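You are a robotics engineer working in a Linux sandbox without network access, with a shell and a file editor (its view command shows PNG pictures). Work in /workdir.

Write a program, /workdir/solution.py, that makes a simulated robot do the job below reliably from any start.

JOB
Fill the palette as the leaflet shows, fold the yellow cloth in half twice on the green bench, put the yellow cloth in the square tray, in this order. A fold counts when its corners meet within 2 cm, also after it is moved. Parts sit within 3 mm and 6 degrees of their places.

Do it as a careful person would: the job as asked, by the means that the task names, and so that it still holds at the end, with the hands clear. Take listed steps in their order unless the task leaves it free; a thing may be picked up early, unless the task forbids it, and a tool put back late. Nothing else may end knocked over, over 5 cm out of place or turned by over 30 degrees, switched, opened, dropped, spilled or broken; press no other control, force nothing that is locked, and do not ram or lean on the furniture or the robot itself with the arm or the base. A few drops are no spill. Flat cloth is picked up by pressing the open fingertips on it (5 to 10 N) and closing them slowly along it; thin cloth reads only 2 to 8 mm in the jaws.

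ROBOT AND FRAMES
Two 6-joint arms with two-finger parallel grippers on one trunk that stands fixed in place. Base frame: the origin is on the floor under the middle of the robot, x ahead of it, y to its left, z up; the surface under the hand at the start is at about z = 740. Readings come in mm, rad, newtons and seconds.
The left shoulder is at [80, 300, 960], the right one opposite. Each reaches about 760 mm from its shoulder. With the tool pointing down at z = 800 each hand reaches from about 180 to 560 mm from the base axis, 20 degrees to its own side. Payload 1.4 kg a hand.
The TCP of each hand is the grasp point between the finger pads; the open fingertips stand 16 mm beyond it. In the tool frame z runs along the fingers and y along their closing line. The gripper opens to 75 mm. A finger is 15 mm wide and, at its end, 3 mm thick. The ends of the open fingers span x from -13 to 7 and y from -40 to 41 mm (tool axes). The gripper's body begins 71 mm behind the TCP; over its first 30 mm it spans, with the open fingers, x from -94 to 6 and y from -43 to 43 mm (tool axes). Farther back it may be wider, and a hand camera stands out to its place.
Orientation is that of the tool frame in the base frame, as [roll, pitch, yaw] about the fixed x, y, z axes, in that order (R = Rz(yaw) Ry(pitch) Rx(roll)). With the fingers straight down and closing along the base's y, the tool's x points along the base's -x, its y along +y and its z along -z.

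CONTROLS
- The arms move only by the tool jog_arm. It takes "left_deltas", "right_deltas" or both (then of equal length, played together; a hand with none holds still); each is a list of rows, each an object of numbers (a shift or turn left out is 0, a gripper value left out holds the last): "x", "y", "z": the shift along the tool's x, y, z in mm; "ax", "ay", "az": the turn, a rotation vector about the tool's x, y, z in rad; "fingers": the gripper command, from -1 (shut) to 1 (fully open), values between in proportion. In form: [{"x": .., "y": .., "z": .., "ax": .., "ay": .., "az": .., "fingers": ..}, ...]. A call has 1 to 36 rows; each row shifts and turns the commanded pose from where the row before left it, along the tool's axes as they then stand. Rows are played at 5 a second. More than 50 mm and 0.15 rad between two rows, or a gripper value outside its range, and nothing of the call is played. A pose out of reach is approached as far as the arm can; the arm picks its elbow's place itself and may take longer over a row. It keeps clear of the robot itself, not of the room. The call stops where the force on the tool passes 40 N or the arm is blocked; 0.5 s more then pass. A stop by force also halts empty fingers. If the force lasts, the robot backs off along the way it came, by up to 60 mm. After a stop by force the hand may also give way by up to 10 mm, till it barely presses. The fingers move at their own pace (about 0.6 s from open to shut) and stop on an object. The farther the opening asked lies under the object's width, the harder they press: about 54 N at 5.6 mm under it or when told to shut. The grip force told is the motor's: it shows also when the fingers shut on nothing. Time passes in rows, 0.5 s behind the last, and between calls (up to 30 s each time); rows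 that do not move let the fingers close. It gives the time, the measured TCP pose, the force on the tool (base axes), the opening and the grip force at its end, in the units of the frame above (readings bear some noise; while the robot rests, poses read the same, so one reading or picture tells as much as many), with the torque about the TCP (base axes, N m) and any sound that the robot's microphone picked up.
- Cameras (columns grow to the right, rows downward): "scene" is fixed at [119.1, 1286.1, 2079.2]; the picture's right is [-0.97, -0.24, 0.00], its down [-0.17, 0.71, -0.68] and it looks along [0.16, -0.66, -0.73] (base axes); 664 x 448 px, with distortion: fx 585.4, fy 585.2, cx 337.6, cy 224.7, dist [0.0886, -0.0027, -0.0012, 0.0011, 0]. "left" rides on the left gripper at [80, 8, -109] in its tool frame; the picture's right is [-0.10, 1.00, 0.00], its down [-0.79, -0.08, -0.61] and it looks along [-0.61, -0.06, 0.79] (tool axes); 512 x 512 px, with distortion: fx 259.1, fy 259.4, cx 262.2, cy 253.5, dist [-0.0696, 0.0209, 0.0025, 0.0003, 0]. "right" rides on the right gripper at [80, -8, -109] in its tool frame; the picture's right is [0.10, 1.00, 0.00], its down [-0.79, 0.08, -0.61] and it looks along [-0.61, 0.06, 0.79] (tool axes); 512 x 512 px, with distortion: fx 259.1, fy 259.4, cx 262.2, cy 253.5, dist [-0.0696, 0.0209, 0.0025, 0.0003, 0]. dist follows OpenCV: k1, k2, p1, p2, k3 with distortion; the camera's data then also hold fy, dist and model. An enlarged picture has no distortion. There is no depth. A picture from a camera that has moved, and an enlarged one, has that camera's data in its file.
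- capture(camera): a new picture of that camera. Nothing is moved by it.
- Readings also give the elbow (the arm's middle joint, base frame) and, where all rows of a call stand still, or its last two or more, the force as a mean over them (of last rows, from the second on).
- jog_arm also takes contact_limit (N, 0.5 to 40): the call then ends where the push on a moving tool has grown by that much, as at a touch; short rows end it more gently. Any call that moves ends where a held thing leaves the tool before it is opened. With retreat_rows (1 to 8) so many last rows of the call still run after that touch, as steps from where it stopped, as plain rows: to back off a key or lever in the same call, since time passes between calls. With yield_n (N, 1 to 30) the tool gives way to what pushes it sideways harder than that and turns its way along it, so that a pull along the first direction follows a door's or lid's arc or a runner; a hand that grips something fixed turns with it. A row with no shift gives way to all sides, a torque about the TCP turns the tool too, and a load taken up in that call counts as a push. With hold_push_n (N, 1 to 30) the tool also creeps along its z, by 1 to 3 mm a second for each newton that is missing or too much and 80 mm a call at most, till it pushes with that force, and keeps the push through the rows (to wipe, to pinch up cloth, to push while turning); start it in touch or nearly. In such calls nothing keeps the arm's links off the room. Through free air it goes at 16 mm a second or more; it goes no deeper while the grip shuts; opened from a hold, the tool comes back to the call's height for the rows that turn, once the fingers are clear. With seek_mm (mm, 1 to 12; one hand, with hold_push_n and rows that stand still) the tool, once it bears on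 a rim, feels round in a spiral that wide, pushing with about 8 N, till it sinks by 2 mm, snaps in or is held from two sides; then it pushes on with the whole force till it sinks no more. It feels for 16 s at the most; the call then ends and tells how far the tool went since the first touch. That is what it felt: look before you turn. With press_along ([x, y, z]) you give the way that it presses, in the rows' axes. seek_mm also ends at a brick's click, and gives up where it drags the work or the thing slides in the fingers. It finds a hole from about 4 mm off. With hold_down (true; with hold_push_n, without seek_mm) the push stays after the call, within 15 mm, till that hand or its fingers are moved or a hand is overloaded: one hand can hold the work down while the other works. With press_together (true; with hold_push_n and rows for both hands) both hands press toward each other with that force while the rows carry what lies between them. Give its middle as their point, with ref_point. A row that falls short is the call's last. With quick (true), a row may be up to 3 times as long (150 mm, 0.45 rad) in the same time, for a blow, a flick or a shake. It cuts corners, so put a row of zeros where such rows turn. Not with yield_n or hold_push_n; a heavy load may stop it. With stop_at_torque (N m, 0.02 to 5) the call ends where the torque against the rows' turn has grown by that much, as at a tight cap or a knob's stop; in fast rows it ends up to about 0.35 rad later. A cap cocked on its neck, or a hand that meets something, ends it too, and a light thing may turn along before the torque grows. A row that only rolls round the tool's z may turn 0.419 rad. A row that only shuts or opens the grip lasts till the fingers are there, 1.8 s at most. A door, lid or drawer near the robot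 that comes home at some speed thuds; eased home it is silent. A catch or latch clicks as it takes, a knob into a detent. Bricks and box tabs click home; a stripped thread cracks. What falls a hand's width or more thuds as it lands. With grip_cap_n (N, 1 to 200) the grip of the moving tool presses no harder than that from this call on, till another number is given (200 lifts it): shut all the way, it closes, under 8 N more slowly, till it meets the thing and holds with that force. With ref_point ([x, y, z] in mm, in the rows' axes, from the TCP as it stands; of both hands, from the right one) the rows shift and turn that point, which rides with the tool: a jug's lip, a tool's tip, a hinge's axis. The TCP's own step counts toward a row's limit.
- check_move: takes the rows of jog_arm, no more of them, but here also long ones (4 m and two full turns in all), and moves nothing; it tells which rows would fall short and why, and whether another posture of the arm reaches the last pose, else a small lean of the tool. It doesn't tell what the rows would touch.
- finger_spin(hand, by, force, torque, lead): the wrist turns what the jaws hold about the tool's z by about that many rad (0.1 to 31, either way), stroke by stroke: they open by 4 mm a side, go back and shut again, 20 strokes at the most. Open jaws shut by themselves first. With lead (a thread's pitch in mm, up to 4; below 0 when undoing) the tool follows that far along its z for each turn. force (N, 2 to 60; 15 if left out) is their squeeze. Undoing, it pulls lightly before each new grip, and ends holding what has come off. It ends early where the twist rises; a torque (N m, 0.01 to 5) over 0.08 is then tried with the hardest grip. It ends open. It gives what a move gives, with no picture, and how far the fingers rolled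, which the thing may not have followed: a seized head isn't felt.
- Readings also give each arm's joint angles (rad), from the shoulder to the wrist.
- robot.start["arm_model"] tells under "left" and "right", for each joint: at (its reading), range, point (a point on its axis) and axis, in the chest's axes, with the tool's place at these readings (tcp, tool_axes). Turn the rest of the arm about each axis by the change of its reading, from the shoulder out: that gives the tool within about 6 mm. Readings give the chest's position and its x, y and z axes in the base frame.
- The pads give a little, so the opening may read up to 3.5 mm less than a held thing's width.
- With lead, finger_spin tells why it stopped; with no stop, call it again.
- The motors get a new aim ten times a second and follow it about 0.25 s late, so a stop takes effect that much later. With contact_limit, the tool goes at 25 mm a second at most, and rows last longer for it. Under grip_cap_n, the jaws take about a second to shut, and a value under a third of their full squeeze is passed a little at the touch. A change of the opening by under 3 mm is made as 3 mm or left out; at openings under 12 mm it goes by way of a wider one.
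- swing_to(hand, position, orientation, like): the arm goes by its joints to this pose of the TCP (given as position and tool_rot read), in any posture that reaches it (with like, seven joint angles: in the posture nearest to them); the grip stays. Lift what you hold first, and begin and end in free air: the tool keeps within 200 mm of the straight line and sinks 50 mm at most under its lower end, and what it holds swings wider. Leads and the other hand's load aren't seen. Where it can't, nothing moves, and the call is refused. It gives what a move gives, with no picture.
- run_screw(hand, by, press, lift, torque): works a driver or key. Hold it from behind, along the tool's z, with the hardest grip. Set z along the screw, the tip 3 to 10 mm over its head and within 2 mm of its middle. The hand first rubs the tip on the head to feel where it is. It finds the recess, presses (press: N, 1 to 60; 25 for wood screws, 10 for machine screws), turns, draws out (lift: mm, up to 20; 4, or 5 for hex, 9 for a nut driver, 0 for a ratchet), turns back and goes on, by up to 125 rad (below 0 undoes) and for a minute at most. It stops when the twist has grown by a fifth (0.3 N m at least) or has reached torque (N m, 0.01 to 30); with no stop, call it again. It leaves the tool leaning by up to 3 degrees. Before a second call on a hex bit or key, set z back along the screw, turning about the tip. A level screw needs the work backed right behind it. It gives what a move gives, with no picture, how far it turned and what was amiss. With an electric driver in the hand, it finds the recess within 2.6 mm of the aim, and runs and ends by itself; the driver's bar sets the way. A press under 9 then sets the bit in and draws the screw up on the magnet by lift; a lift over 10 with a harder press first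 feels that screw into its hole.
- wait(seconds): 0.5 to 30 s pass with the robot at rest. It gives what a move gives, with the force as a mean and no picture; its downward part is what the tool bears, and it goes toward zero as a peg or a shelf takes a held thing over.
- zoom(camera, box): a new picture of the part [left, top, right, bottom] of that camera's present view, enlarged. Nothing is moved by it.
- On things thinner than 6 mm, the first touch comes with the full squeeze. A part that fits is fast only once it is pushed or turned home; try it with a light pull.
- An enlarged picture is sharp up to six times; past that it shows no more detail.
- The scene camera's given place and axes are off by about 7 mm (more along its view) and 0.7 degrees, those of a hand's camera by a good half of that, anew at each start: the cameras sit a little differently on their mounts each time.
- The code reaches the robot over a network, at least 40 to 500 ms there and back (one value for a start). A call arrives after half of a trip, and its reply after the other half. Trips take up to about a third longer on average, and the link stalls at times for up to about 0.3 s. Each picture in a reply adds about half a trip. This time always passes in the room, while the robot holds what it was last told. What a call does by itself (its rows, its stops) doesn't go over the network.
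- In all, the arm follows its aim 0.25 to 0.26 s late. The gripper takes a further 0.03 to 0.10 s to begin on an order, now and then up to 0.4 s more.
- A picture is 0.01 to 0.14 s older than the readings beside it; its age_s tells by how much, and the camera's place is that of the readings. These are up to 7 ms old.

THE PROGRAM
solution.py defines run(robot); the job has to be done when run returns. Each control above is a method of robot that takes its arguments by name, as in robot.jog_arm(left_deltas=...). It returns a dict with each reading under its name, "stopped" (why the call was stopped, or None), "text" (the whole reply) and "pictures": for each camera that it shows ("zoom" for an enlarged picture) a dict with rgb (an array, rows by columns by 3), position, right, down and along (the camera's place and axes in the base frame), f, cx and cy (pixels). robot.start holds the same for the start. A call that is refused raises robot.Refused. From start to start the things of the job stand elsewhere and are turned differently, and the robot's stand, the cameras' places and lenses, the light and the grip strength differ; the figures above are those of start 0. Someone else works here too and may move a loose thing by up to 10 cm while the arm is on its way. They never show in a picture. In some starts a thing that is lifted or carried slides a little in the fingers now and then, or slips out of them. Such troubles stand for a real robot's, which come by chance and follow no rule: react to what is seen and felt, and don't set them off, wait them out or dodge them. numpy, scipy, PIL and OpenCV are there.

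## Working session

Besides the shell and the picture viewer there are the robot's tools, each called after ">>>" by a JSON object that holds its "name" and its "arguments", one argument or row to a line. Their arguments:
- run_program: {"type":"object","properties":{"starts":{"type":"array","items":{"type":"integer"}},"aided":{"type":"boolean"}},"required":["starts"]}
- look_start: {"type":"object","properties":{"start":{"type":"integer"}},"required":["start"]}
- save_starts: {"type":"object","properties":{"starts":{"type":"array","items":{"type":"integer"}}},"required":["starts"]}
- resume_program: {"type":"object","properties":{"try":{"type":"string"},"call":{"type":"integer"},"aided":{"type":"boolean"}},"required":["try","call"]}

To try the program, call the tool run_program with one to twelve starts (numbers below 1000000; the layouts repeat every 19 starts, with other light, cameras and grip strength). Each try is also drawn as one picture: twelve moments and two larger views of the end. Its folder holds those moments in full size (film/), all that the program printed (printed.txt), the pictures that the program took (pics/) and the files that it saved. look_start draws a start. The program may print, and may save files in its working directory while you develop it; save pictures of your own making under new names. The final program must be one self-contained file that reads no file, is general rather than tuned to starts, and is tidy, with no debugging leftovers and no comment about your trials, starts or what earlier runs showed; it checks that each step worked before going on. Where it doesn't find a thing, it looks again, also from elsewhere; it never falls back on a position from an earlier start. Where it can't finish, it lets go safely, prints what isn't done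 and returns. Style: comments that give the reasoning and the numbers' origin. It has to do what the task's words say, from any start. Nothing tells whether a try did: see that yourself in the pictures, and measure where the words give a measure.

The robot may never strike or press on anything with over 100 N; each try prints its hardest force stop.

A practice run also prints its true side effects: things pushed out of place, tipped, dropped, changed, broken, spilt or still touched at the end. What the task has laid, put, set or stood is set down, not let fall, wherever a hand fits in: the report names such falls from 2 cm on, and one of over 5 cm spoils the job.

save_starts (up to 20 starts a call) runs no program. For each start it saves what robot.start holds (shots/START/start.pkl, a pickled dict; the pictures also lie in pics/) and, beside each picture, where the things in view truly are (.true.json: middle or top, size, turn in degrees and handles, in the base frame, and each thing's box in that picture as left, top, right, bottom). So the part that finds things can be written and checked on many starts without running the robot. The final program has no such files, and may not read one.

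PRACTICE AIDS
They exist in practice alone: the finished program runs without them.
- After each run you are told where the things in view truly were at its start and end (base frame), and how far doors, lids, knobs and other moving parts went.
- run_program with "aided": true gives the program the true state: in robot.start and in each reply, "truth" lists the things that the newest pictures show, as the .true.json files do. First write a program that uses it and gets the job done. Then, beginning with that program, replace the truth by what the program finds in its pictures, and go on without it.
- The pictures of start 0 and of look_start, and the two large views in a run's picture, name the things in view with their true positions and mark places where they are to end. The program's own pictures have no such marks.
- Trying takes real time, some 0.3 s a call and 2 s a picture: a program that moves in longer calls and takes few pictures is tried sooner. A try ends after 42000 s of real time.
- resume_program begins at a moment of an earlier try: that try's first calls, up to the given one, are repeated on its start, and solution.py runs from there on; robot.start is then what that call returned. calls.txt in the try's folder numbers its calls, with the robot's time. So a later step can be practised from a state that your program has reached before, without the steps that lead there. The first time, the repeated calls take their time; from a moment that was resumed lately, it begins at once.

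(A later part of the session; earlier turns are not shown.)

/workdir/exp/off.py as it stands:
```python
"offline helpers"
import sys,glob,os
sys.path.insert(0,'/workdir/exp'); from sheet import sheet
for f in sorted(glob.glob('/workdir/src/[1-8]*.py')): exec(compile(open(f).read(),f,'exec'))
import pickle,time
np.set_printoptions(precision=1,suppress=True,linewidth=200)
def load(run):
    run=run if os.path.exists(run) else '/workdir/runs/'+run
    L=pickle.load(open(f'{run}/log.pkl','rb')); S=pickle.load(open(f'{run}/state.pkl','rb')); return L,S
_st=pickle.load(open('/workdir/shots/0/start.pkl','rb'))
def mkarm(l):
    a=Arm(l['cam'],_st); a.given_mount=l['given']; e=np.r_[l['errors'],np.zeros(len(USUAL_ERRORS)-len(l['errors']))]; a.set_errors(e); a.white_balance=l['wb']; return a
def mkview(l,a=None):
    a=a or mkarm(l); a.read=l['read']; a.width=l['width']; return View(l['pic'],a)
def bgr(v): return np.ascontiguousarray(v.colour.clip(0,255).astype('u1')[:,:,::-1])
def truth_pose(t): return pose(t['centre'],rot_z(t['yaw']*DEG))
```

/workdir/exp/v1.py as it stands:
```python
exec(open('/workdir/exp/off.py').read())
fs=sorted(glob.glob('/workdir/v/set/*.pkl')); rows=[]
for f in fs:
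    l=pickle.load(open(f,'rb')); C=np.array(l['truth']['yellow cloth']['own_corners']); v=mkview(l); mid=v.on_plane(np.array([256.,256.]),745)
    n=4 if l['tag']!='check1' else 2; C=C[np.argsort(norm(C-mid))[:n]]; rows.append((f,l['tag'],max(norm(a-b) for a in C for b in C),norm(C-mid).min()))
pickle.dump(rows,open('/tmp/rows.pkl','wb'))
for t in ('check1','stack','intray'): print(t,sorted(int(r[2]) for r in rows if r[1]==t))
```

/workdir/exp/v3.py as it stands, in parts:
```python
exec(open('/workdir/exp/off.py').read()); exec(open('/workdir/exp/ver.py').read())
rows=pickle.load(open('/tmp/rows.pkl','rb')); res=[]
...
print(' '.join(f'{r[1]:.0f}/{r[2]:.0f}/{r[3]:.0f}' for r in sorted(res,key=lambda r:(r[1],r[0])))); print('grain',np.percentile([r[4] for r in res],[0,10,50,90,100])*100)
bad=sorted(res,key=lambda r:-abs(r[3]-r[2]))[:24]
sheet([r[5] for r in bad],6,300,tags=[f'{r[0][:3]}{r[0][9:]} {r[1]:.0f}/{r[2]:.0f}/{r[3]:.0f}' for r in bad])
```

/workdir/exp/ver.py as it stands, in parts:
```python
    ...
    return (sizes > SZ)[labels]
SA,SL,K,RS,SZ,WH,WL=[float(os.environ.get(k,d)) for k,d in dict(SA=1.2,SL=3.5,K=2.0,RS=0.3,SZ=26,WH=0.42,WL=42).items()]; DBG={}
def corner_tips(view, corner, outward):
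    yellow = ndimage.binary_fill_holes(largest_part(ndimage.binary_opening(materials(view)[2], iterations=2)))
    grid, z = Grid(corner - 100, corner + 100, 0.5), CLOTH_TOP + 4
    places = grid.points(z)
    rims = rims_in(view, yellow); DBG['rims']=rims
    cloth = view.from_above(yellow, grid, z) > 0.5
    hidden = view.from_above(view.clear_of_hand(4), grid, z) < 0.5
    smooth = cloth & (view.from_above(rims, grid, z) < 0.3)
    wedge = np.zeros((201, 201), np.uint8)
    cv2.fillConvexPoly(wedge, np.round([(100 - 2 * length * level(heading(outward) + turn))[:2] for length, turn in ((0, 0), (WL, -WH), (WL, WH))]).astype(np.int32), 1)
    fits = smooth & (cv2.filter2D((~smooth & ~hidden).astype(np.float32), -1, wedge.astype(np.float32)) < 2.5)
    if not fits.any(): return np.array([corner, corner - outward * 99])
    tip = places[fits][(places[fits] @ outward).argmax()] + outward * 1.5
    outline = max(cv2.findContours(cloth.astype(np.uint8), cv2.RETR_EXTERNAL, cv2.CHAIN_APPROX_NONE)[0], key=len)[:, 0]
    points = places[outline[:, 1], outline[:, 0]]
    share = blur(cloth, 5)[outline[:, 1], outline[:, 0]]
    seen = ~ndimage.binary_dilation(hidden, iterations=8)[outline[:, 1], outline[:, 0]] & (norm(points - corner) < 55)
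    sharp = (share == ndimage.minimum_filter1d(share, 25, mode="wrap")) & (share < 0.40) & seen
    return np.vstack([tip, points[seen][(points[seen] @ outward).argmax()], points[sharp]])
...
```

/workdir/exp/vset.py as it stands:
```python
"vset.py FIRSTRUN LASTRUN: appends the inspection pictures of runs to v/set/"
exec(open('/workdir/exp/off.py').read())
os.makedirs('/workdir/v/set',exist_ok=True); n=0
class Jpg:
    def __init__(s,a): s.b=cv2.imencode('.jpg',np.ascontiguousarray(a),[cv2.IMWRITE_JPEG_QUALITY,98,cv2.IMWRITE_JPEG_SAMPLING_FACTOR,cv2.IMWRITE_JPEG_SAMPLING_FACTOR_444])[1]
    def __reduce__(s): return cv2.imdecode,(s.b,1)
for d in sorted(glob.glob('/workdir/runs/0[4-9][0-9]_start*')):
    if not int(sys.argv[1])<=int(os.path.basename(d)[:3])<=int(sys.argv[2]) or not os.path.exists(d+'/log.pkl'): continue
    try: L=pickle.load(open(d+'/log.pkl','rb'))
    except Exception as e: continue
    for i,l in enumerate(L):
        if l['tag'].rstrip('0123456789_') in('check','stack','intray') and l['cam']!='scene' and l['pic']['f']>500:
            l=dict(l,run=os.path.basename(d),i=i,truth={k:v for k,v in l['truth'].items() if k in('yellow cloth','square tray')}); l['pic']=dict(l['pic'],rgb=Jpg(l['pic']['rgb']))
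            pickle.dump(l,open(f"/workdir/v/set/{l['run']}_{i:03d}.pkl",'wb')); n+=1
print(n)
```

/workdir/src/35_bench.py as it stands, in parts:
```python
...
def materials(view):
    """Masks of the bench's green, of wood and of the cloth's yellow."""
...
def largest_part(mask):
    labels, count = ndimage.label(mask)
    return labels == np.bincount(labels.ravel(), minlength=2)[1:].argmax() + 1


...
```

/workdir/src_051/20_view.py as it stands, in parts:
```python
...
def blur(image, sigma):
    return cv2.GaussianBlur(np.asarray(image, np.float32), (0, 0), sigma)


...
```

View /workdir/v/a.png

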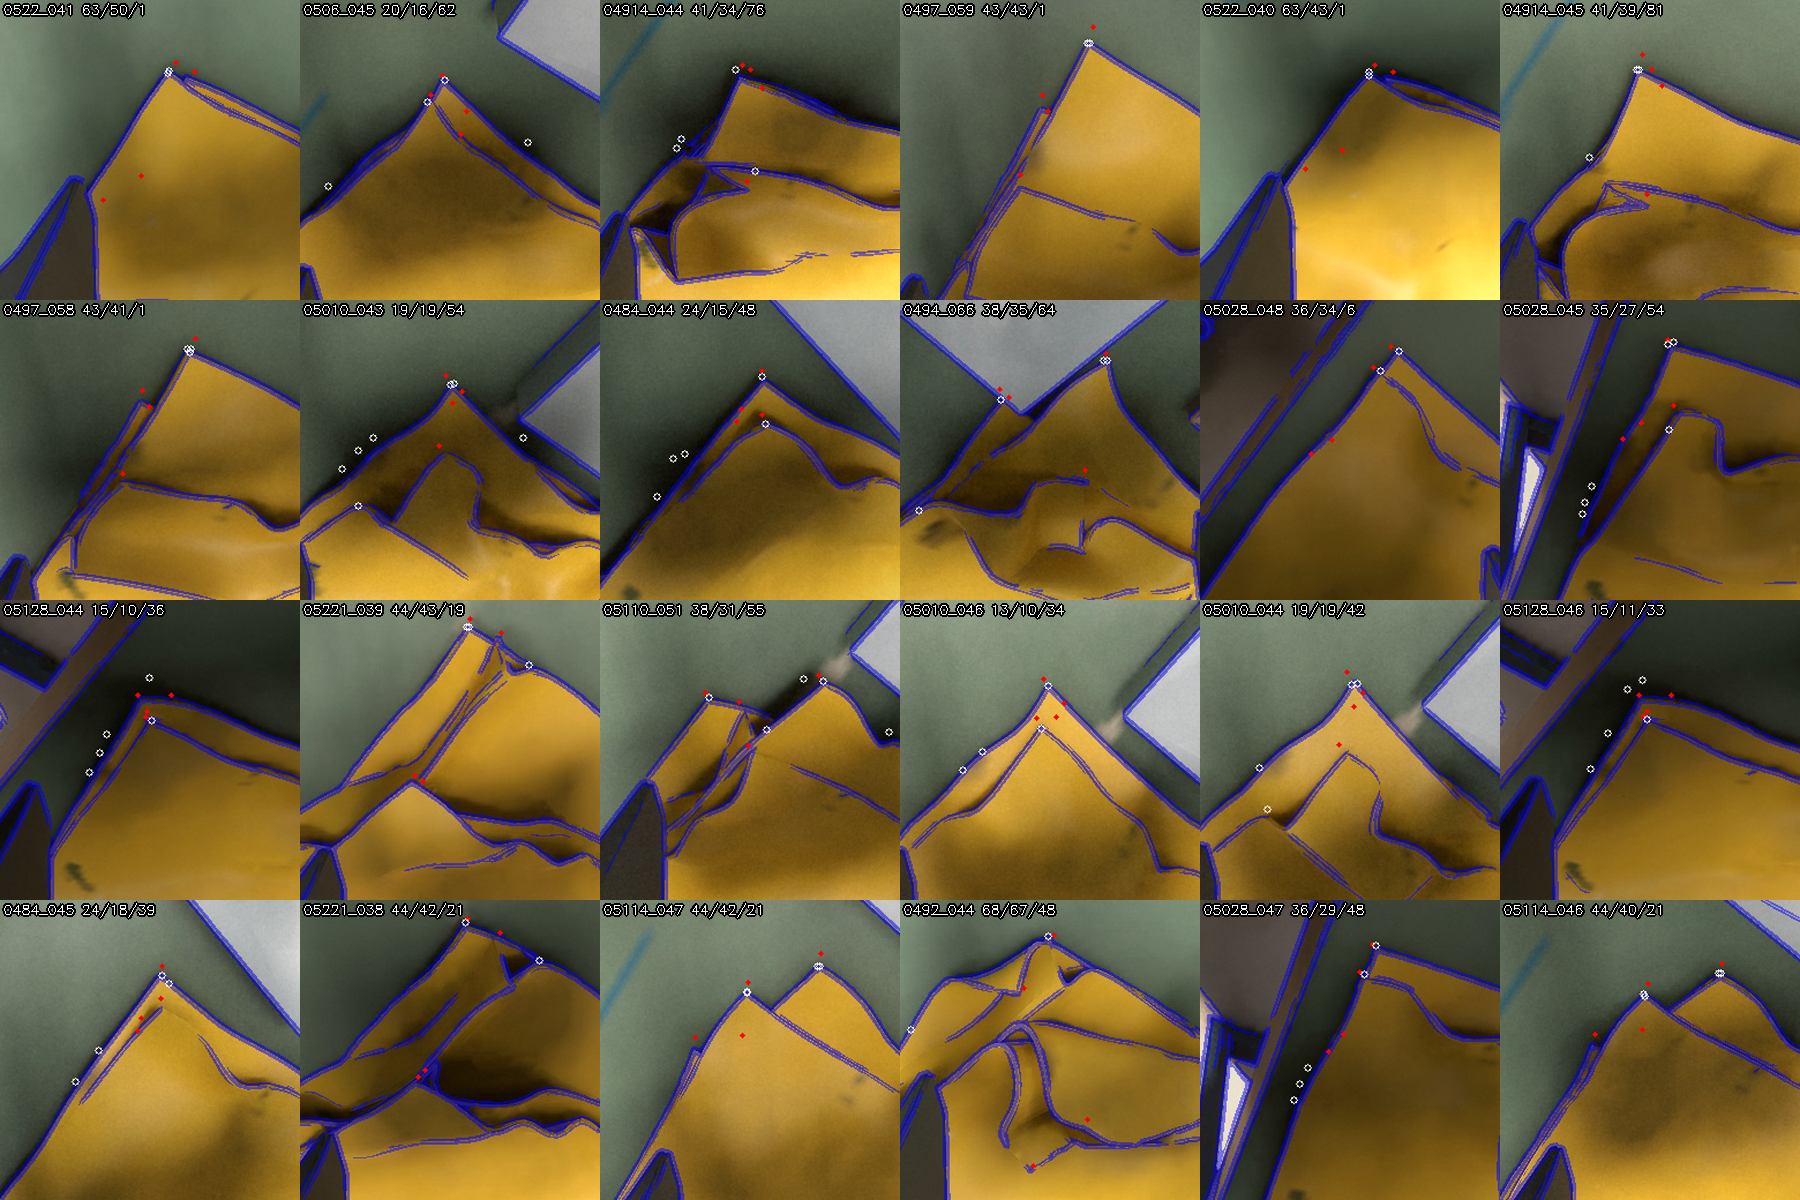

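```bash
cd /workdir && python3 - <<'E'
s=open('exp/ver.py').read()
s=s.replace("    yellow = ndimage.binary_fill_holes(largest_part(ndimage.binary_opening(materials(view)[2], iterations=2)))\n","""    # The cloth tints the shadow beside it, but only faintly.
    tint = blur(view.colour[..., 0] - view.colour[..., 2], 0.8)
    yellow = materials(view)[2] & (tint > TF * ndimage.maximum_filter(tint, 9)) & (tint > TG * ndimage.maximum_filter(tint, 45))
    yellow = ndimage.binary_fill_holes(largest_part(ndimage.binary_opening(yellow, iterations=2)))
""").replace("SA,SL,K,RS,SZ,WH,WL=","SA,SL,K,RS,SZ,WH,WL,TF,TG,SH=").replace("WL=42)","WL=70,TF=0.3,TG=0.17,SH=0.40)").replace("share < 0.40","share < SH")
open('exp/ver.py','w').write(s)
s=open('exp/v3.py').read()
s=s.replace("bad=sorted(res,key=lambda r:-abs(r[3]-r[2]))","bad=sorted(res,key=lambda r:-abs(min(r[3],26)-min(r[2],26)))")
open('exp/v3.py','w').write(s)
E
time python3 exp/v3.py stack,intray
```

```text
13/10/12 13/10/34 15/10/7 15/10/8 15/11/7 15/10/8 16/11/11 16/10/6 16/14/15 16/15/15 17/15/16 17/15/15 18/14/22 18/16/34 19/19/42 19/19/42 19/15/16 19/16/46 19/16/22 20/16/7 20/19/6 20/18/21 20/16/17 21/20/21 21/21/21 21/21/24 21/20/20 21/20/20 21/20/20 21/21/26 21/20/18 22/21/21 22/21/21 23/22/46 23/23/51 24/21/25 24/23/23 24/15/11 24/18/39 25/24/40 25/24/20 25/24/44 25/24/21 25/25/26 25/25/27 28/27/26 28/27/25 29/28/28 29/29/29 29/29/30 30/19/19 30/30/61 30/28/36 31/29/24 31/31/27 31/31/37 31/31/30 32/26/22 32/28/23 33/26/19 33/31/17 34/26/16 34/31/16 34/30/30 34/32/60 34/33/26 34/34/61 35/27/20 35/33/38 36/35/37 36/36/49 36/29/7 36/34/6 37/32/30 37/34/30 37/34/33 37/37/31 37/37/34 38/32/58 38/31/35 38/35/64 38/37/66 41/34/56 41/39/58 42/40/81 42/41/39 42/41/55 42/41/38 42/42/36 42/42/36 43/41/71 43/36/78 43/41/59 43/41/67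 43/43/71 44/42/51 44/43/63 44/40/41 44/42/43 44/31/31 44/33/49 46/32/32 46/34/37 46/44/43 46/44/44 47/43/41 47/39/13 49/49/70 49/39/13 49/43/13 60/49/40 60/51/37 63/43/1 63/50/1 68/63/48 68/67/49
grain [ 2.7  4.2  6.3  9.5 11.3]
real	0m45.327s
user	0m44.255s
sys	0m1.667s
```

View /workdir/v/a.png

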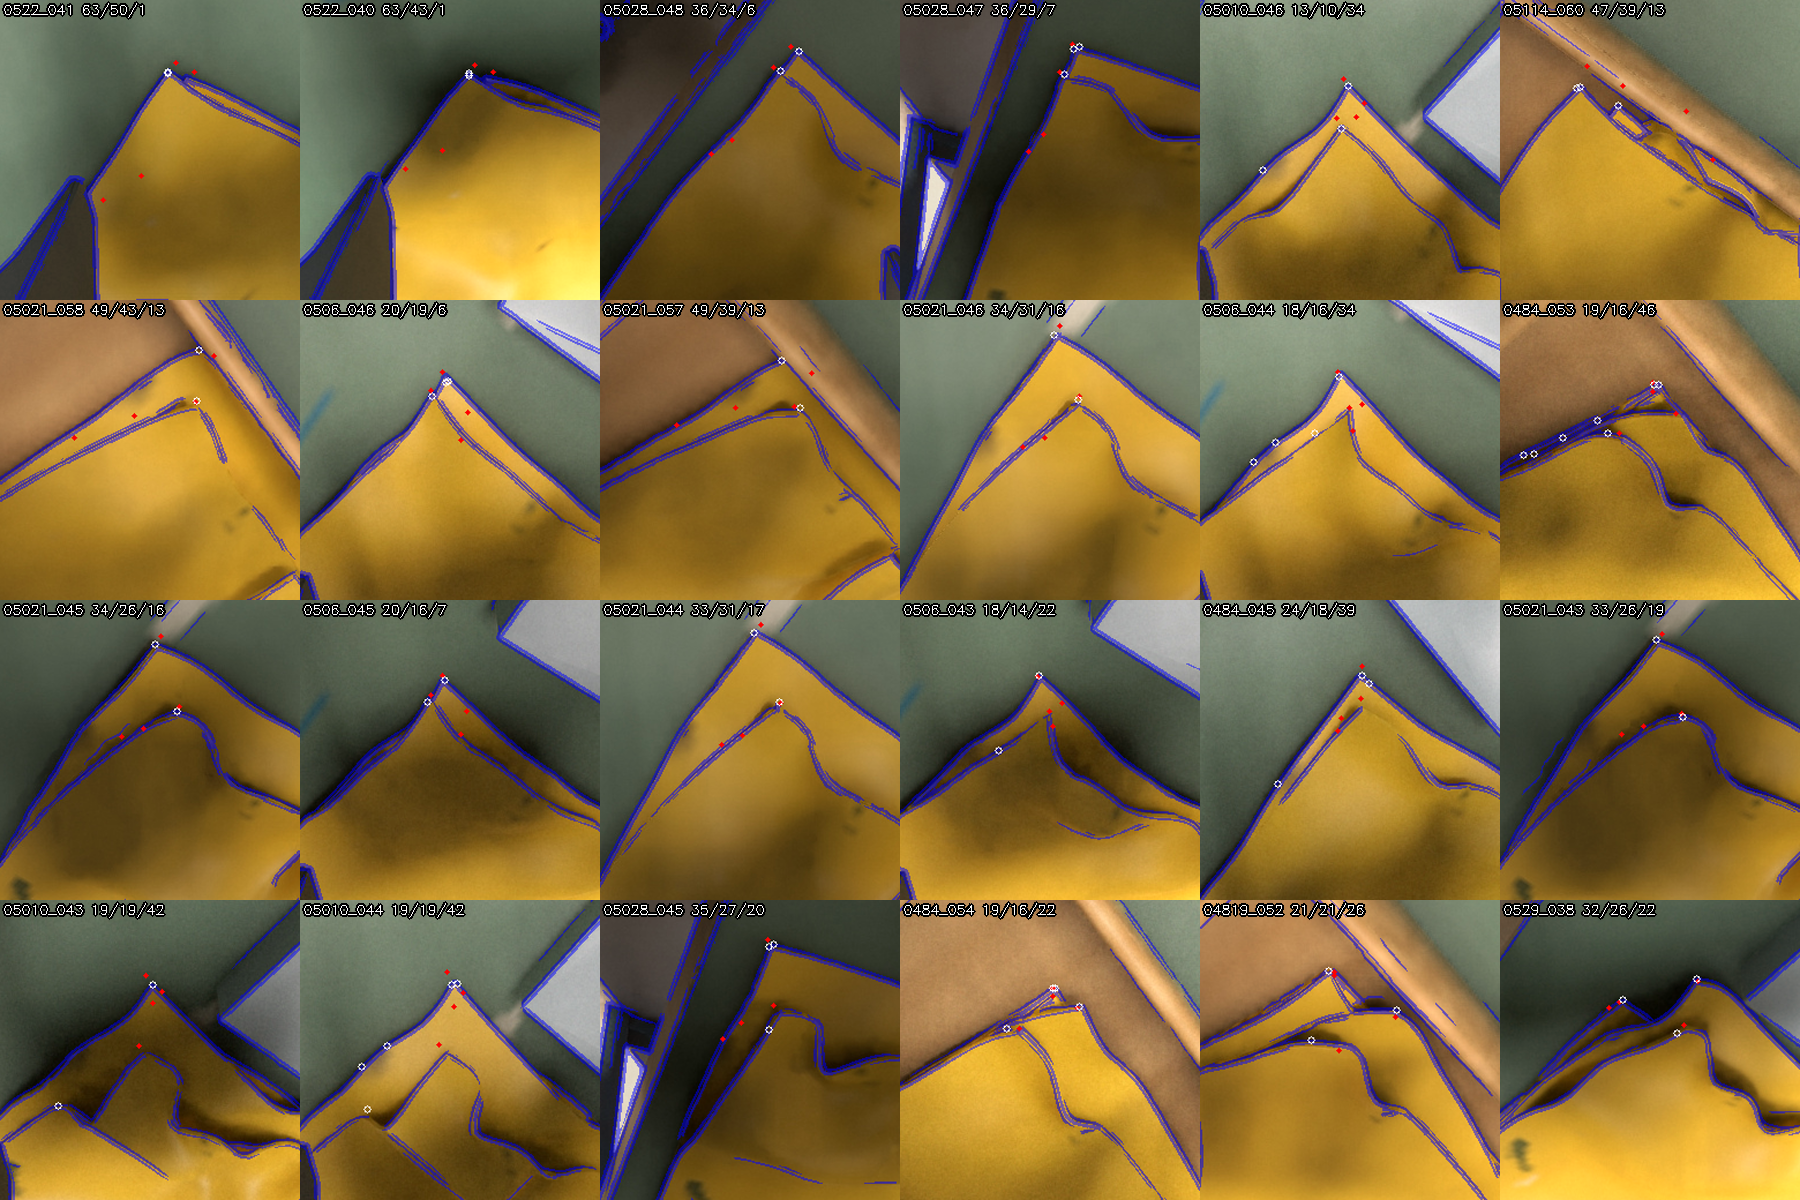

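```bash
cd /workdir && export SH=0.36; (python3 exp/v3.py stack,intray | head -1 | cut -c1-700; ) ; time python3 exp/v3.py check1
```

```text
13/10/12 13/10/11 15/10/7 15/10/8 15/11/7 15/10/8 16/11/7 16/10/6 16/14/15 16/15/6 17/15/16 17/15/15 18/14/22 18/16/34 19/19/42 19/19/42 19/15/16 19/16/46 19/16/17 20/16/7 20/19/6 20/18/21 20/16/17 21/20/21 21/21/21 21/21/24 21/20/20 21/20/20 21/20/20 21/21/19 21/20/18 22/21/15 22/21/21 23/22/46 23/23/51 24/21/24 24/23/23 24/15/11 24/18/3 25/24/40 25/24/20 25/24/44 25/24/21 25/25/26 25/25/17 28/27/26 28/27/25 29/28/28 29/29/29 29/29/30 30/19/19 30/30/43 30/28/36 31/29/24 31/31/27 31/31/37 31/31/30 32/26/22 32/28/23 33/26/19 33/31/17 34/26/16 34/31/16 34/30/20 34/32/51 34/33/26 34/34/61 35/27/20 35/33/38 36/35/37 36/36/49 36/29/7 36/34/6 37/32/30 37/34/30 37/34/33 37/37/31 37/37/34 38/32/27 3
2/2/4 2/2/6 2/2/24 2/2/9 3/3/3 3/3/2 5/5/20 5/5/12 5/5/3 5/5/1 5/5/5 5/4/4 5/5/40 5/5/45 5/5/17 5/5/18 6/5/4 6/6/5 6/5/6 6/4/5 6/5/11 6/5/5 6/6/21 6/6/20 7/6/24 7/7/53 7/4/57 7/5/55 7/7/24 7/7/50 7/7/21 7/7/15 7/7/7 7/7/7 7/7/31 7/7/6 7/7/11 7/7/15 8/8/29 8/8/19 8/7/22 8/7/6 8/4/1 8/6/1 8/8/27 8/8/20 8/8/25 8/8/13 8/8/20 8/8/4 8/6/28 8/7/4 9/8/8 9/8/7 9/9/25 9/9/18 9/9/26 9/9/27 9/9/13 9/9/7 9/9/1 9/9/0 9/9/26 9/9/24 9/8/33 9/9/16 9/8/9 9/6/13 9/9/28 9/9/20 9/9/29 9/9/28 10/9/10 10/9/10 10/2/5 10/3/2 10/9/20 10/10/12 10/10/29 10/10/21 10/10/30 10/10/21 10/9/26 10/9/19 10/6/6 10/4/3 10/9/27 10/10/23 10/10/28 10/10/23 10/6/21 10/5/17 10/10/26 10/10/25 11/5/1 11/7/0 11/11/33 11/11/23 11/8/6 11/5/5 11/10/18 11/10/11 11/11/28 11/11/25 11/11/18 11/11/6 12/11/13 12/12/5 12/10/14 12/8/9 12/11/21 12/12/19 12/12/9 12/11/19 12/12/29 12/10/22 12/10/12 12/9/10 12/11/25 12/11/25 12/8/8 12/9/0 12/10/28 12/11/43 12/10/11 12/11/12 12/12/28 12/12/19 12/10/14 12/8/8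 12/12/31 12/12/33 12/11/10 12/12/11 13/12/1 13/12/0 13/13/28 13/13/21 13/11/26 13/12/22 13/13/14 13/13/17 13/12/25 13/13/25 13/13/30 13/13/26 13/6/6 13/2/2 13/12/8 13/10/8 13/10/17 13/10/22 13/13/16 13/13/30 14/14/30 14/14/30 14/14/24 14/13/19 14/13/22 14/14/20 15/12/17 15/10/15 15/15/29 15/15/30 15/15/20 15/15/18 16/13/43 16/10/44 16/10/13 16/11/3 16/11/31 16/11/22 16/15/18 16/16/18 16/15/17 16/16/18 16/10/16 16/7/7 16/16/17 16/16/15 16/16/17 16/16/16 16/16/15 16/16/16 17/16/21 17/16/21 17/17/34 17/17/18 17/16/51 17/17/41 17/17/20 17/17/16 18/17/17 18/17/15 18/17/15 18/16/15 18/16/32 18/18/22 18/17/31 18/18/22 18/13/26 18/12/13 18/18/21 18/17/17 18/17/27 18/18/19 19/17/14 19/16/14 19/18/7 19/18/42 19/19/43 19/18/43 19/19/18 19/19/18 20/19/20 20/20/19 20/16/18 20/15/13 21/20/20 21/20/19 21/20/19 21/21/20 21/16/31 21/18/23 21/21/15 21/21/14 22/12/22 22/14/22 23/22/18 23/20/18 23/19/18 23/20/17 23/21/18 23/22/18 23/21/19 23/21/28 24/22/17 24/21/16 24/22/15 24/21/9 25/23/21 25/24/20 26/22/26 26/17/21 27/27/23 27/27/24 30/28/27 30/25/26 33/33/18 33/32/29 38/38/31 38/36/31 41/41/36 41/39/34 67/49/56 67/57/46 67/48/58 67/57/45
grain [ 3.   4.1  6.3  9.5 11.6]
real	1m45.735s
user	1m45.027s
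sys	0m1.780s
```

View /workdir/v/a.png

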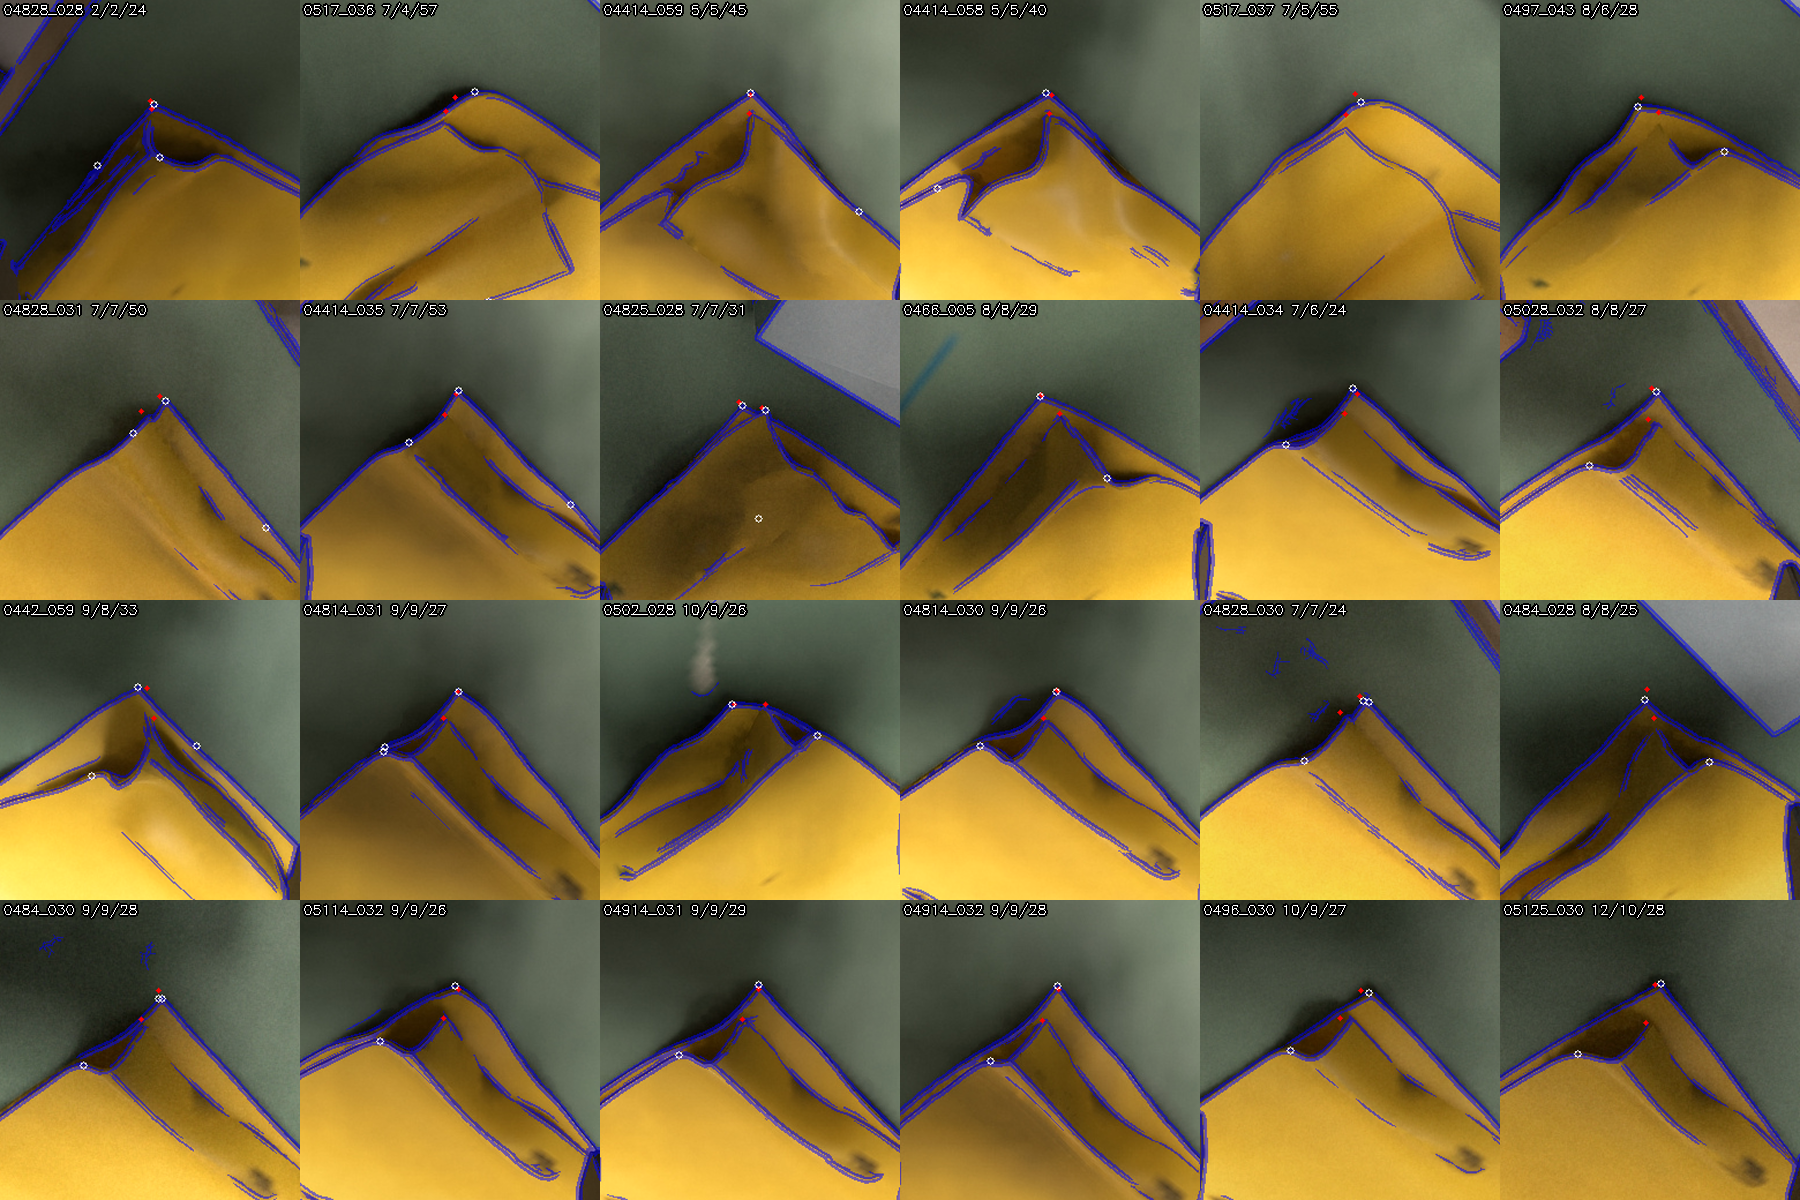

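```bash
cd /workdir && cp -r src src_052; python3 exp/showtag.py 052 "tray=range(0,4);stack=[2,3]" 4 420 47; sed -n '/^FOLD2/,$p' runs/052_start47/notes.txt | cut -c1-200 | tail -12; awk '$2=="tray"' runs/052_start47/trace.txt | cut -c1-110 | head -20; sed -n '/^class Rig/,/def look/p' src/10_base.py
```

```text
FOLD2 L1 [267, 196, 742] 2 [1, 7, 2] 3 [1, 12, 5] 4 [5, 11, 10] max 16 top 760.0 log 38
SEEN L1 [267, 196, 742] 2 [1, 7, 2] 3 [1, 12, 5] 4 [5, 11, 10] max 16 top 760.0 log 44
  area 0.27 True [164.3 166.6 164.3 166.6] call 211 log 44 t 325.8
     [283.4  51.9] h 11 doubt 0.6 true 145
     [270.5 212.3] h 5 doubt 0.6 true 5
     [441.9  74.8] h 14 doubt 1.8 true 213
     [415.1 231.3] h 15 doubt 1.6 true 145
  rim left corner [447.4  72.1 740. ] log 44
  PLOUGH left 40 w 3.1 down [1.6 2.2 2.5] slid [-1.3 20.9  2.6] lean 0.0 0.14 [[1, -9, -1], [0, -9, -1], [-1, -10, -1], [-2, -10, 0]] corner [ 27.1 -32.3] held [[141, 112, 34], [138, 112, 28]]
  first on L1 [267, 187, 741] 2 [0, 7, 2] 3 [-1, 12, 5] 4 [2, 11, 11] max 16 top 768.0 log 45
  pitched L1 [265, 188, 741] 2 [0, 6, 2] 3 [0, 11, 6] 4 [2, 10, 11] max 15 top 780.0 log 45
212 tray 329.7 [225.7, 516.1, 999.7] [353.1, -24.1, 1017.6] 74.6 74.6 -1.3 0.7 [[268.0, 203.0, 744.0], [268.0,
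213 tray 334.0 [226.1, 516.1, 999.7] [383.9, -377.2, 804.4] 74.6 25.5 0.2 1.5 [[268.0, 203.0, 744.0], [268.0, 
214 tray 335.1 [226.1, 516.2, 999.7] [382.1, -377.3, 800.9] 74.6 25.5 0.1 0.5 [[268.0, 203.0, 744.0], [268.0, 
215 tray 336.6 [226.1, 516.1, 999.7] [384.7, -377.1, 772.0] 74.6 25.5 0.3 0.7 [[268.0, 203.0, 744.0], [268.0, 
216 tray 337.9 [226.1, 516.1, 999.7] [384.6, -377.4, 770.5] 74.6 4.7 0.9 0.1 [[268.0, 203.0, 744.0], [268.0, 2
217 tray 341.8 [226.2, 516.1, 999.7] [400.1, -182.0, 770.9] 74.6 4.7 -1.2 0.2 [[268.0, 203.0, 744.0], [268.0, 
218 tray 343.2 [226.1, 516.2, 999.7] [400.8, -181.3, 771.4] 74.6 21.8 -0.7 -0.2 [[268.0, 203.0, 744.0], [268.0
219 tray 345.3 [226.1, 516.2, 999.7] [401.3, -181.3, 882.8] 74.6 21.8 -0.6 -1.1 [[268.0, 203.0, 744.0], [268.0
220 tray 349.8 [423.3, 67.2, 867.4] [304.6, -110.5, 867.5] 39.5 39.8 0.4 0.0 [[268.0, 203.0, 744.0], [268.0, 2
221 tray 351.1 [427.5, 79.1, 804.0] [304.6, -110.5, 867.4] 39.5 39.8 -0.1 -0.5 [[268.0, 203.0, 744.0], [268.0,
222 tray 352.5 [427.3, 79.0, 804.1] [304.5, -110.5, 867.4] 39.5 39.8 -0.2 -0.7 [[268.0, 203.0, 744.0], [268.0,
224 tray 354.4 [424.0, 80.6, 767.4] [304.5, -110.5, 867.4] 39.5 39.8 0.0 1.1 [[268.0, 203.0, 744.0], [268.0, 2
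225 tray 355.4 [424.1, 79.7, 764.2] [304.5, -110.5, 867.4] 39.5 39.8 0.2 1.2 [[268.0, 203.0, 744.0], [268.0, 2
226 tray 356.7 [424.9, 79.3, 758.7] [304.5, -110.5, 867.4] 39.5 39.8 5.6 -0.2 [[268.0, 203.0, 744.0], [268.0, 
227 tray 358.6 [425.2, 82.4, 757.3] [304.5, -110.5, 867.4] 39.5 39.8 11.5 0.7 [[268.0, 203.0, 744.0], [268.0, 
228 tray 360.3 [425.2, 82.3, 757.4] [304.4, -110.5, 867.4] 39.5 39.8 11.1 0.2 [[268.0, 203.0, 744.0], [268.0, 
229 tray 363.8 [423.9, 101.4, 760.3] [304.4, -110.5, 867.4] 3.1 39.8 10.8 -0.1 [[268.0, 194.0, 743.0], [267.0,
230 tray 365.4 [419.6, 103.3, 765.2] [304.4, -110.5, 867.4] 3.1 39.8 -0.2 -1.1 [[267.0, 194.0, 743.0], [266.0,
231 tray 367.7 [417.5, 122.4, 769.5] [304.3, -110.5, 867.4] 3.1 39.8 0.4 0.6 [[265.0, 194.0, 743.0], [265.0, 1
232 tray 369.8 [417.4, 122.4, 769.4] [306.6, 61.6, 805.8] 3.1 39.8 0.1 -0.7 [[265.0, 194.0, 743.0], [265.0, 19
class Rig:
    """The robot: moves in true poses, and pictures with true camera poses."""

    def __init__(self, robot):
        self.robot = robot
        self.left, self.right = Arm("left", robot.start), Arm("right", robot.start)
        self.arms = (self.left, self.right)
        self.moved = False

    def other(self, arm):
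        return self.right if arm is self.left else self.left

    def take(self, reply):
        for arm in self.arms:
            arm.update(reply)
        return reply

    def wait(self, seconds=0.5):
        self.take(self.robot.wait(seconds=seconds))

    def rest(self):
        """Waits till the hands stand still. Once they were seen to swing, one calm reading may be chance."""
        needed = int(self.moved)
        for _ in range(12):
            if needed == 0:
                break
            before = [arm.read for arm in self.arms]
            self.wait()
            gone = max(norm(arm.read[:3, 3] - T[:3, 3]) for arm, T in zip(self.arms, before))
            needed = needed - 1 if gone < 0.5 else 1 + (gone > 1.5)
        self.moved = False

    def send(self, rows, **options):
        """Plays rows ({arm: list}); gives why they were stopped, or None."""
        self.moved = True
        for first in range(0, len(next(iter(rows.values()))), CALL_ROWS):
            deltas = {arm.name + "_deltas": part[first:first + CALL_ROWS] for arm, part in rows.items()}
            reply = self.take(self.robot.jog_arm(**deltas, **options))
            if reply["stopped"] or "out of reach" in reply["text"]:
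                return reply["stopped"] or "the hand fell short"
        return None

    def play(self, paths, step=ROW_MM, opening=None, loaded=False, **options):
        """Moves the arms together through true poses ({arm: [poses]}), `step` mm a row at most.

        `opening` holds for the whole move, or is a list with one for each pose. `loaded` tells
        that the hands are meant to end held back by something.
        """
        aims, openings = {arm: [arm.aim] for arm in paths}, []
        for index, ends in enumerate(zip(*paths.values())):
            if any(arm.slack(T) < 0 for arm, T in zip(paths, ends)):
                raise Disturbed("a pose is out of reach")
            goals = [arm.motors_for(T) for arm, T in zip(paths, ends)]
            count = 1
            while True:
                legs = [[aims[arm][-1]] + [arm.between(aims[arm][-1], q, (i + 1) / count) for i in range(count)]
                        for arm, q in zip(paths, goals)]
                steps = [inverse(a) @ b for leg in legs for a, b in zip(leg, leg[1:])]
                turns = [np.abs(np.diff([arm.joints(T) for T in leg], axis=0)).max() for arm, leg in zip(paths, legs)]
                excess = max(max(norm(d[:3, 3]) / step, norm(rot_vector(d[:3, :3])) / ROW_RAD) for d in steps)
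                excess = max(excess, min(max(turns) / ROW_JOINT, 30 / count)) / (3 if options.get("quick") else 1)
                if excess <= 1:
                    break
                count = int(np.ceil(count * excess))
            for arm, leg in zip(paths, legs):
                aims[arm] += leg[1:]
            openings += [opening[index] if np.ndim(opening) else opening] * count
        rows = {arm: [] for arm in aims}
        for arm, chain in aims.items():
            for a, b, width in zip(chain, chain[1:], openings):
                arm.opening, d = arm.opening if width is None else width, inverse(a) @ b
                rows[arm].append(row(d[:3, 3], rot_vector(d[:3, :3]), arm.opening))
        stopped = self.send(rows, **options)
        for arm, chain in aims.items():
            # The robot doesn't tell its command, and shifts it at stops and after pressing. In free
            # air the tool rests within 5 mm of it, so the readings draw the belief back.
            miss = inverse(chain[-1]) @ arm.read
            share = 1.0 if stopped else 0.0 if loaded else 1.0 if norm(miss[:3, 3]) > 7 else 0.4
            arm.aim = chain[-1] @ pose(share * miss[:3, 3], rot(share * rot_vector(miss[:3, :3])))
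        return stopped

    def move_both(self, paths, **options):
        stopped = self.play(paths, **options)
        if stopped:
            raise Disturbed(stopped)

    def move(self, arm, *path, **options):
        self.move_both({arm: list(path)}, **options)

    def settle(self, goals, within=1.5, tries=4):
        """Takes out what the joints' friction leaves between the hands and their poses ({arm: pose})."""
        for _ in range(tries):
            off = {arm: [T] for arm, T in goals.items() if norm(T[:3, 3] - arm.pose[:3, 3]) > within}
            if not off:
                return
            for arm in off:
                arm.aim = arm.read
            self.move_both(off)

    def fingers(self, arms, opening, rows=1, **options):
        """Brings the jaws to an opening, evenly over so many rows."""
        steps = {arm: [{"fingers": finger_command(w)} for w in np.linspace(arm.opening, opening, rows + 1)[1:]] for arm in arms}
        for arm in arms:
            arm.opening = opening
        return self.send(steps, **options)

    def look(self, arm, point=None, span=None):
```

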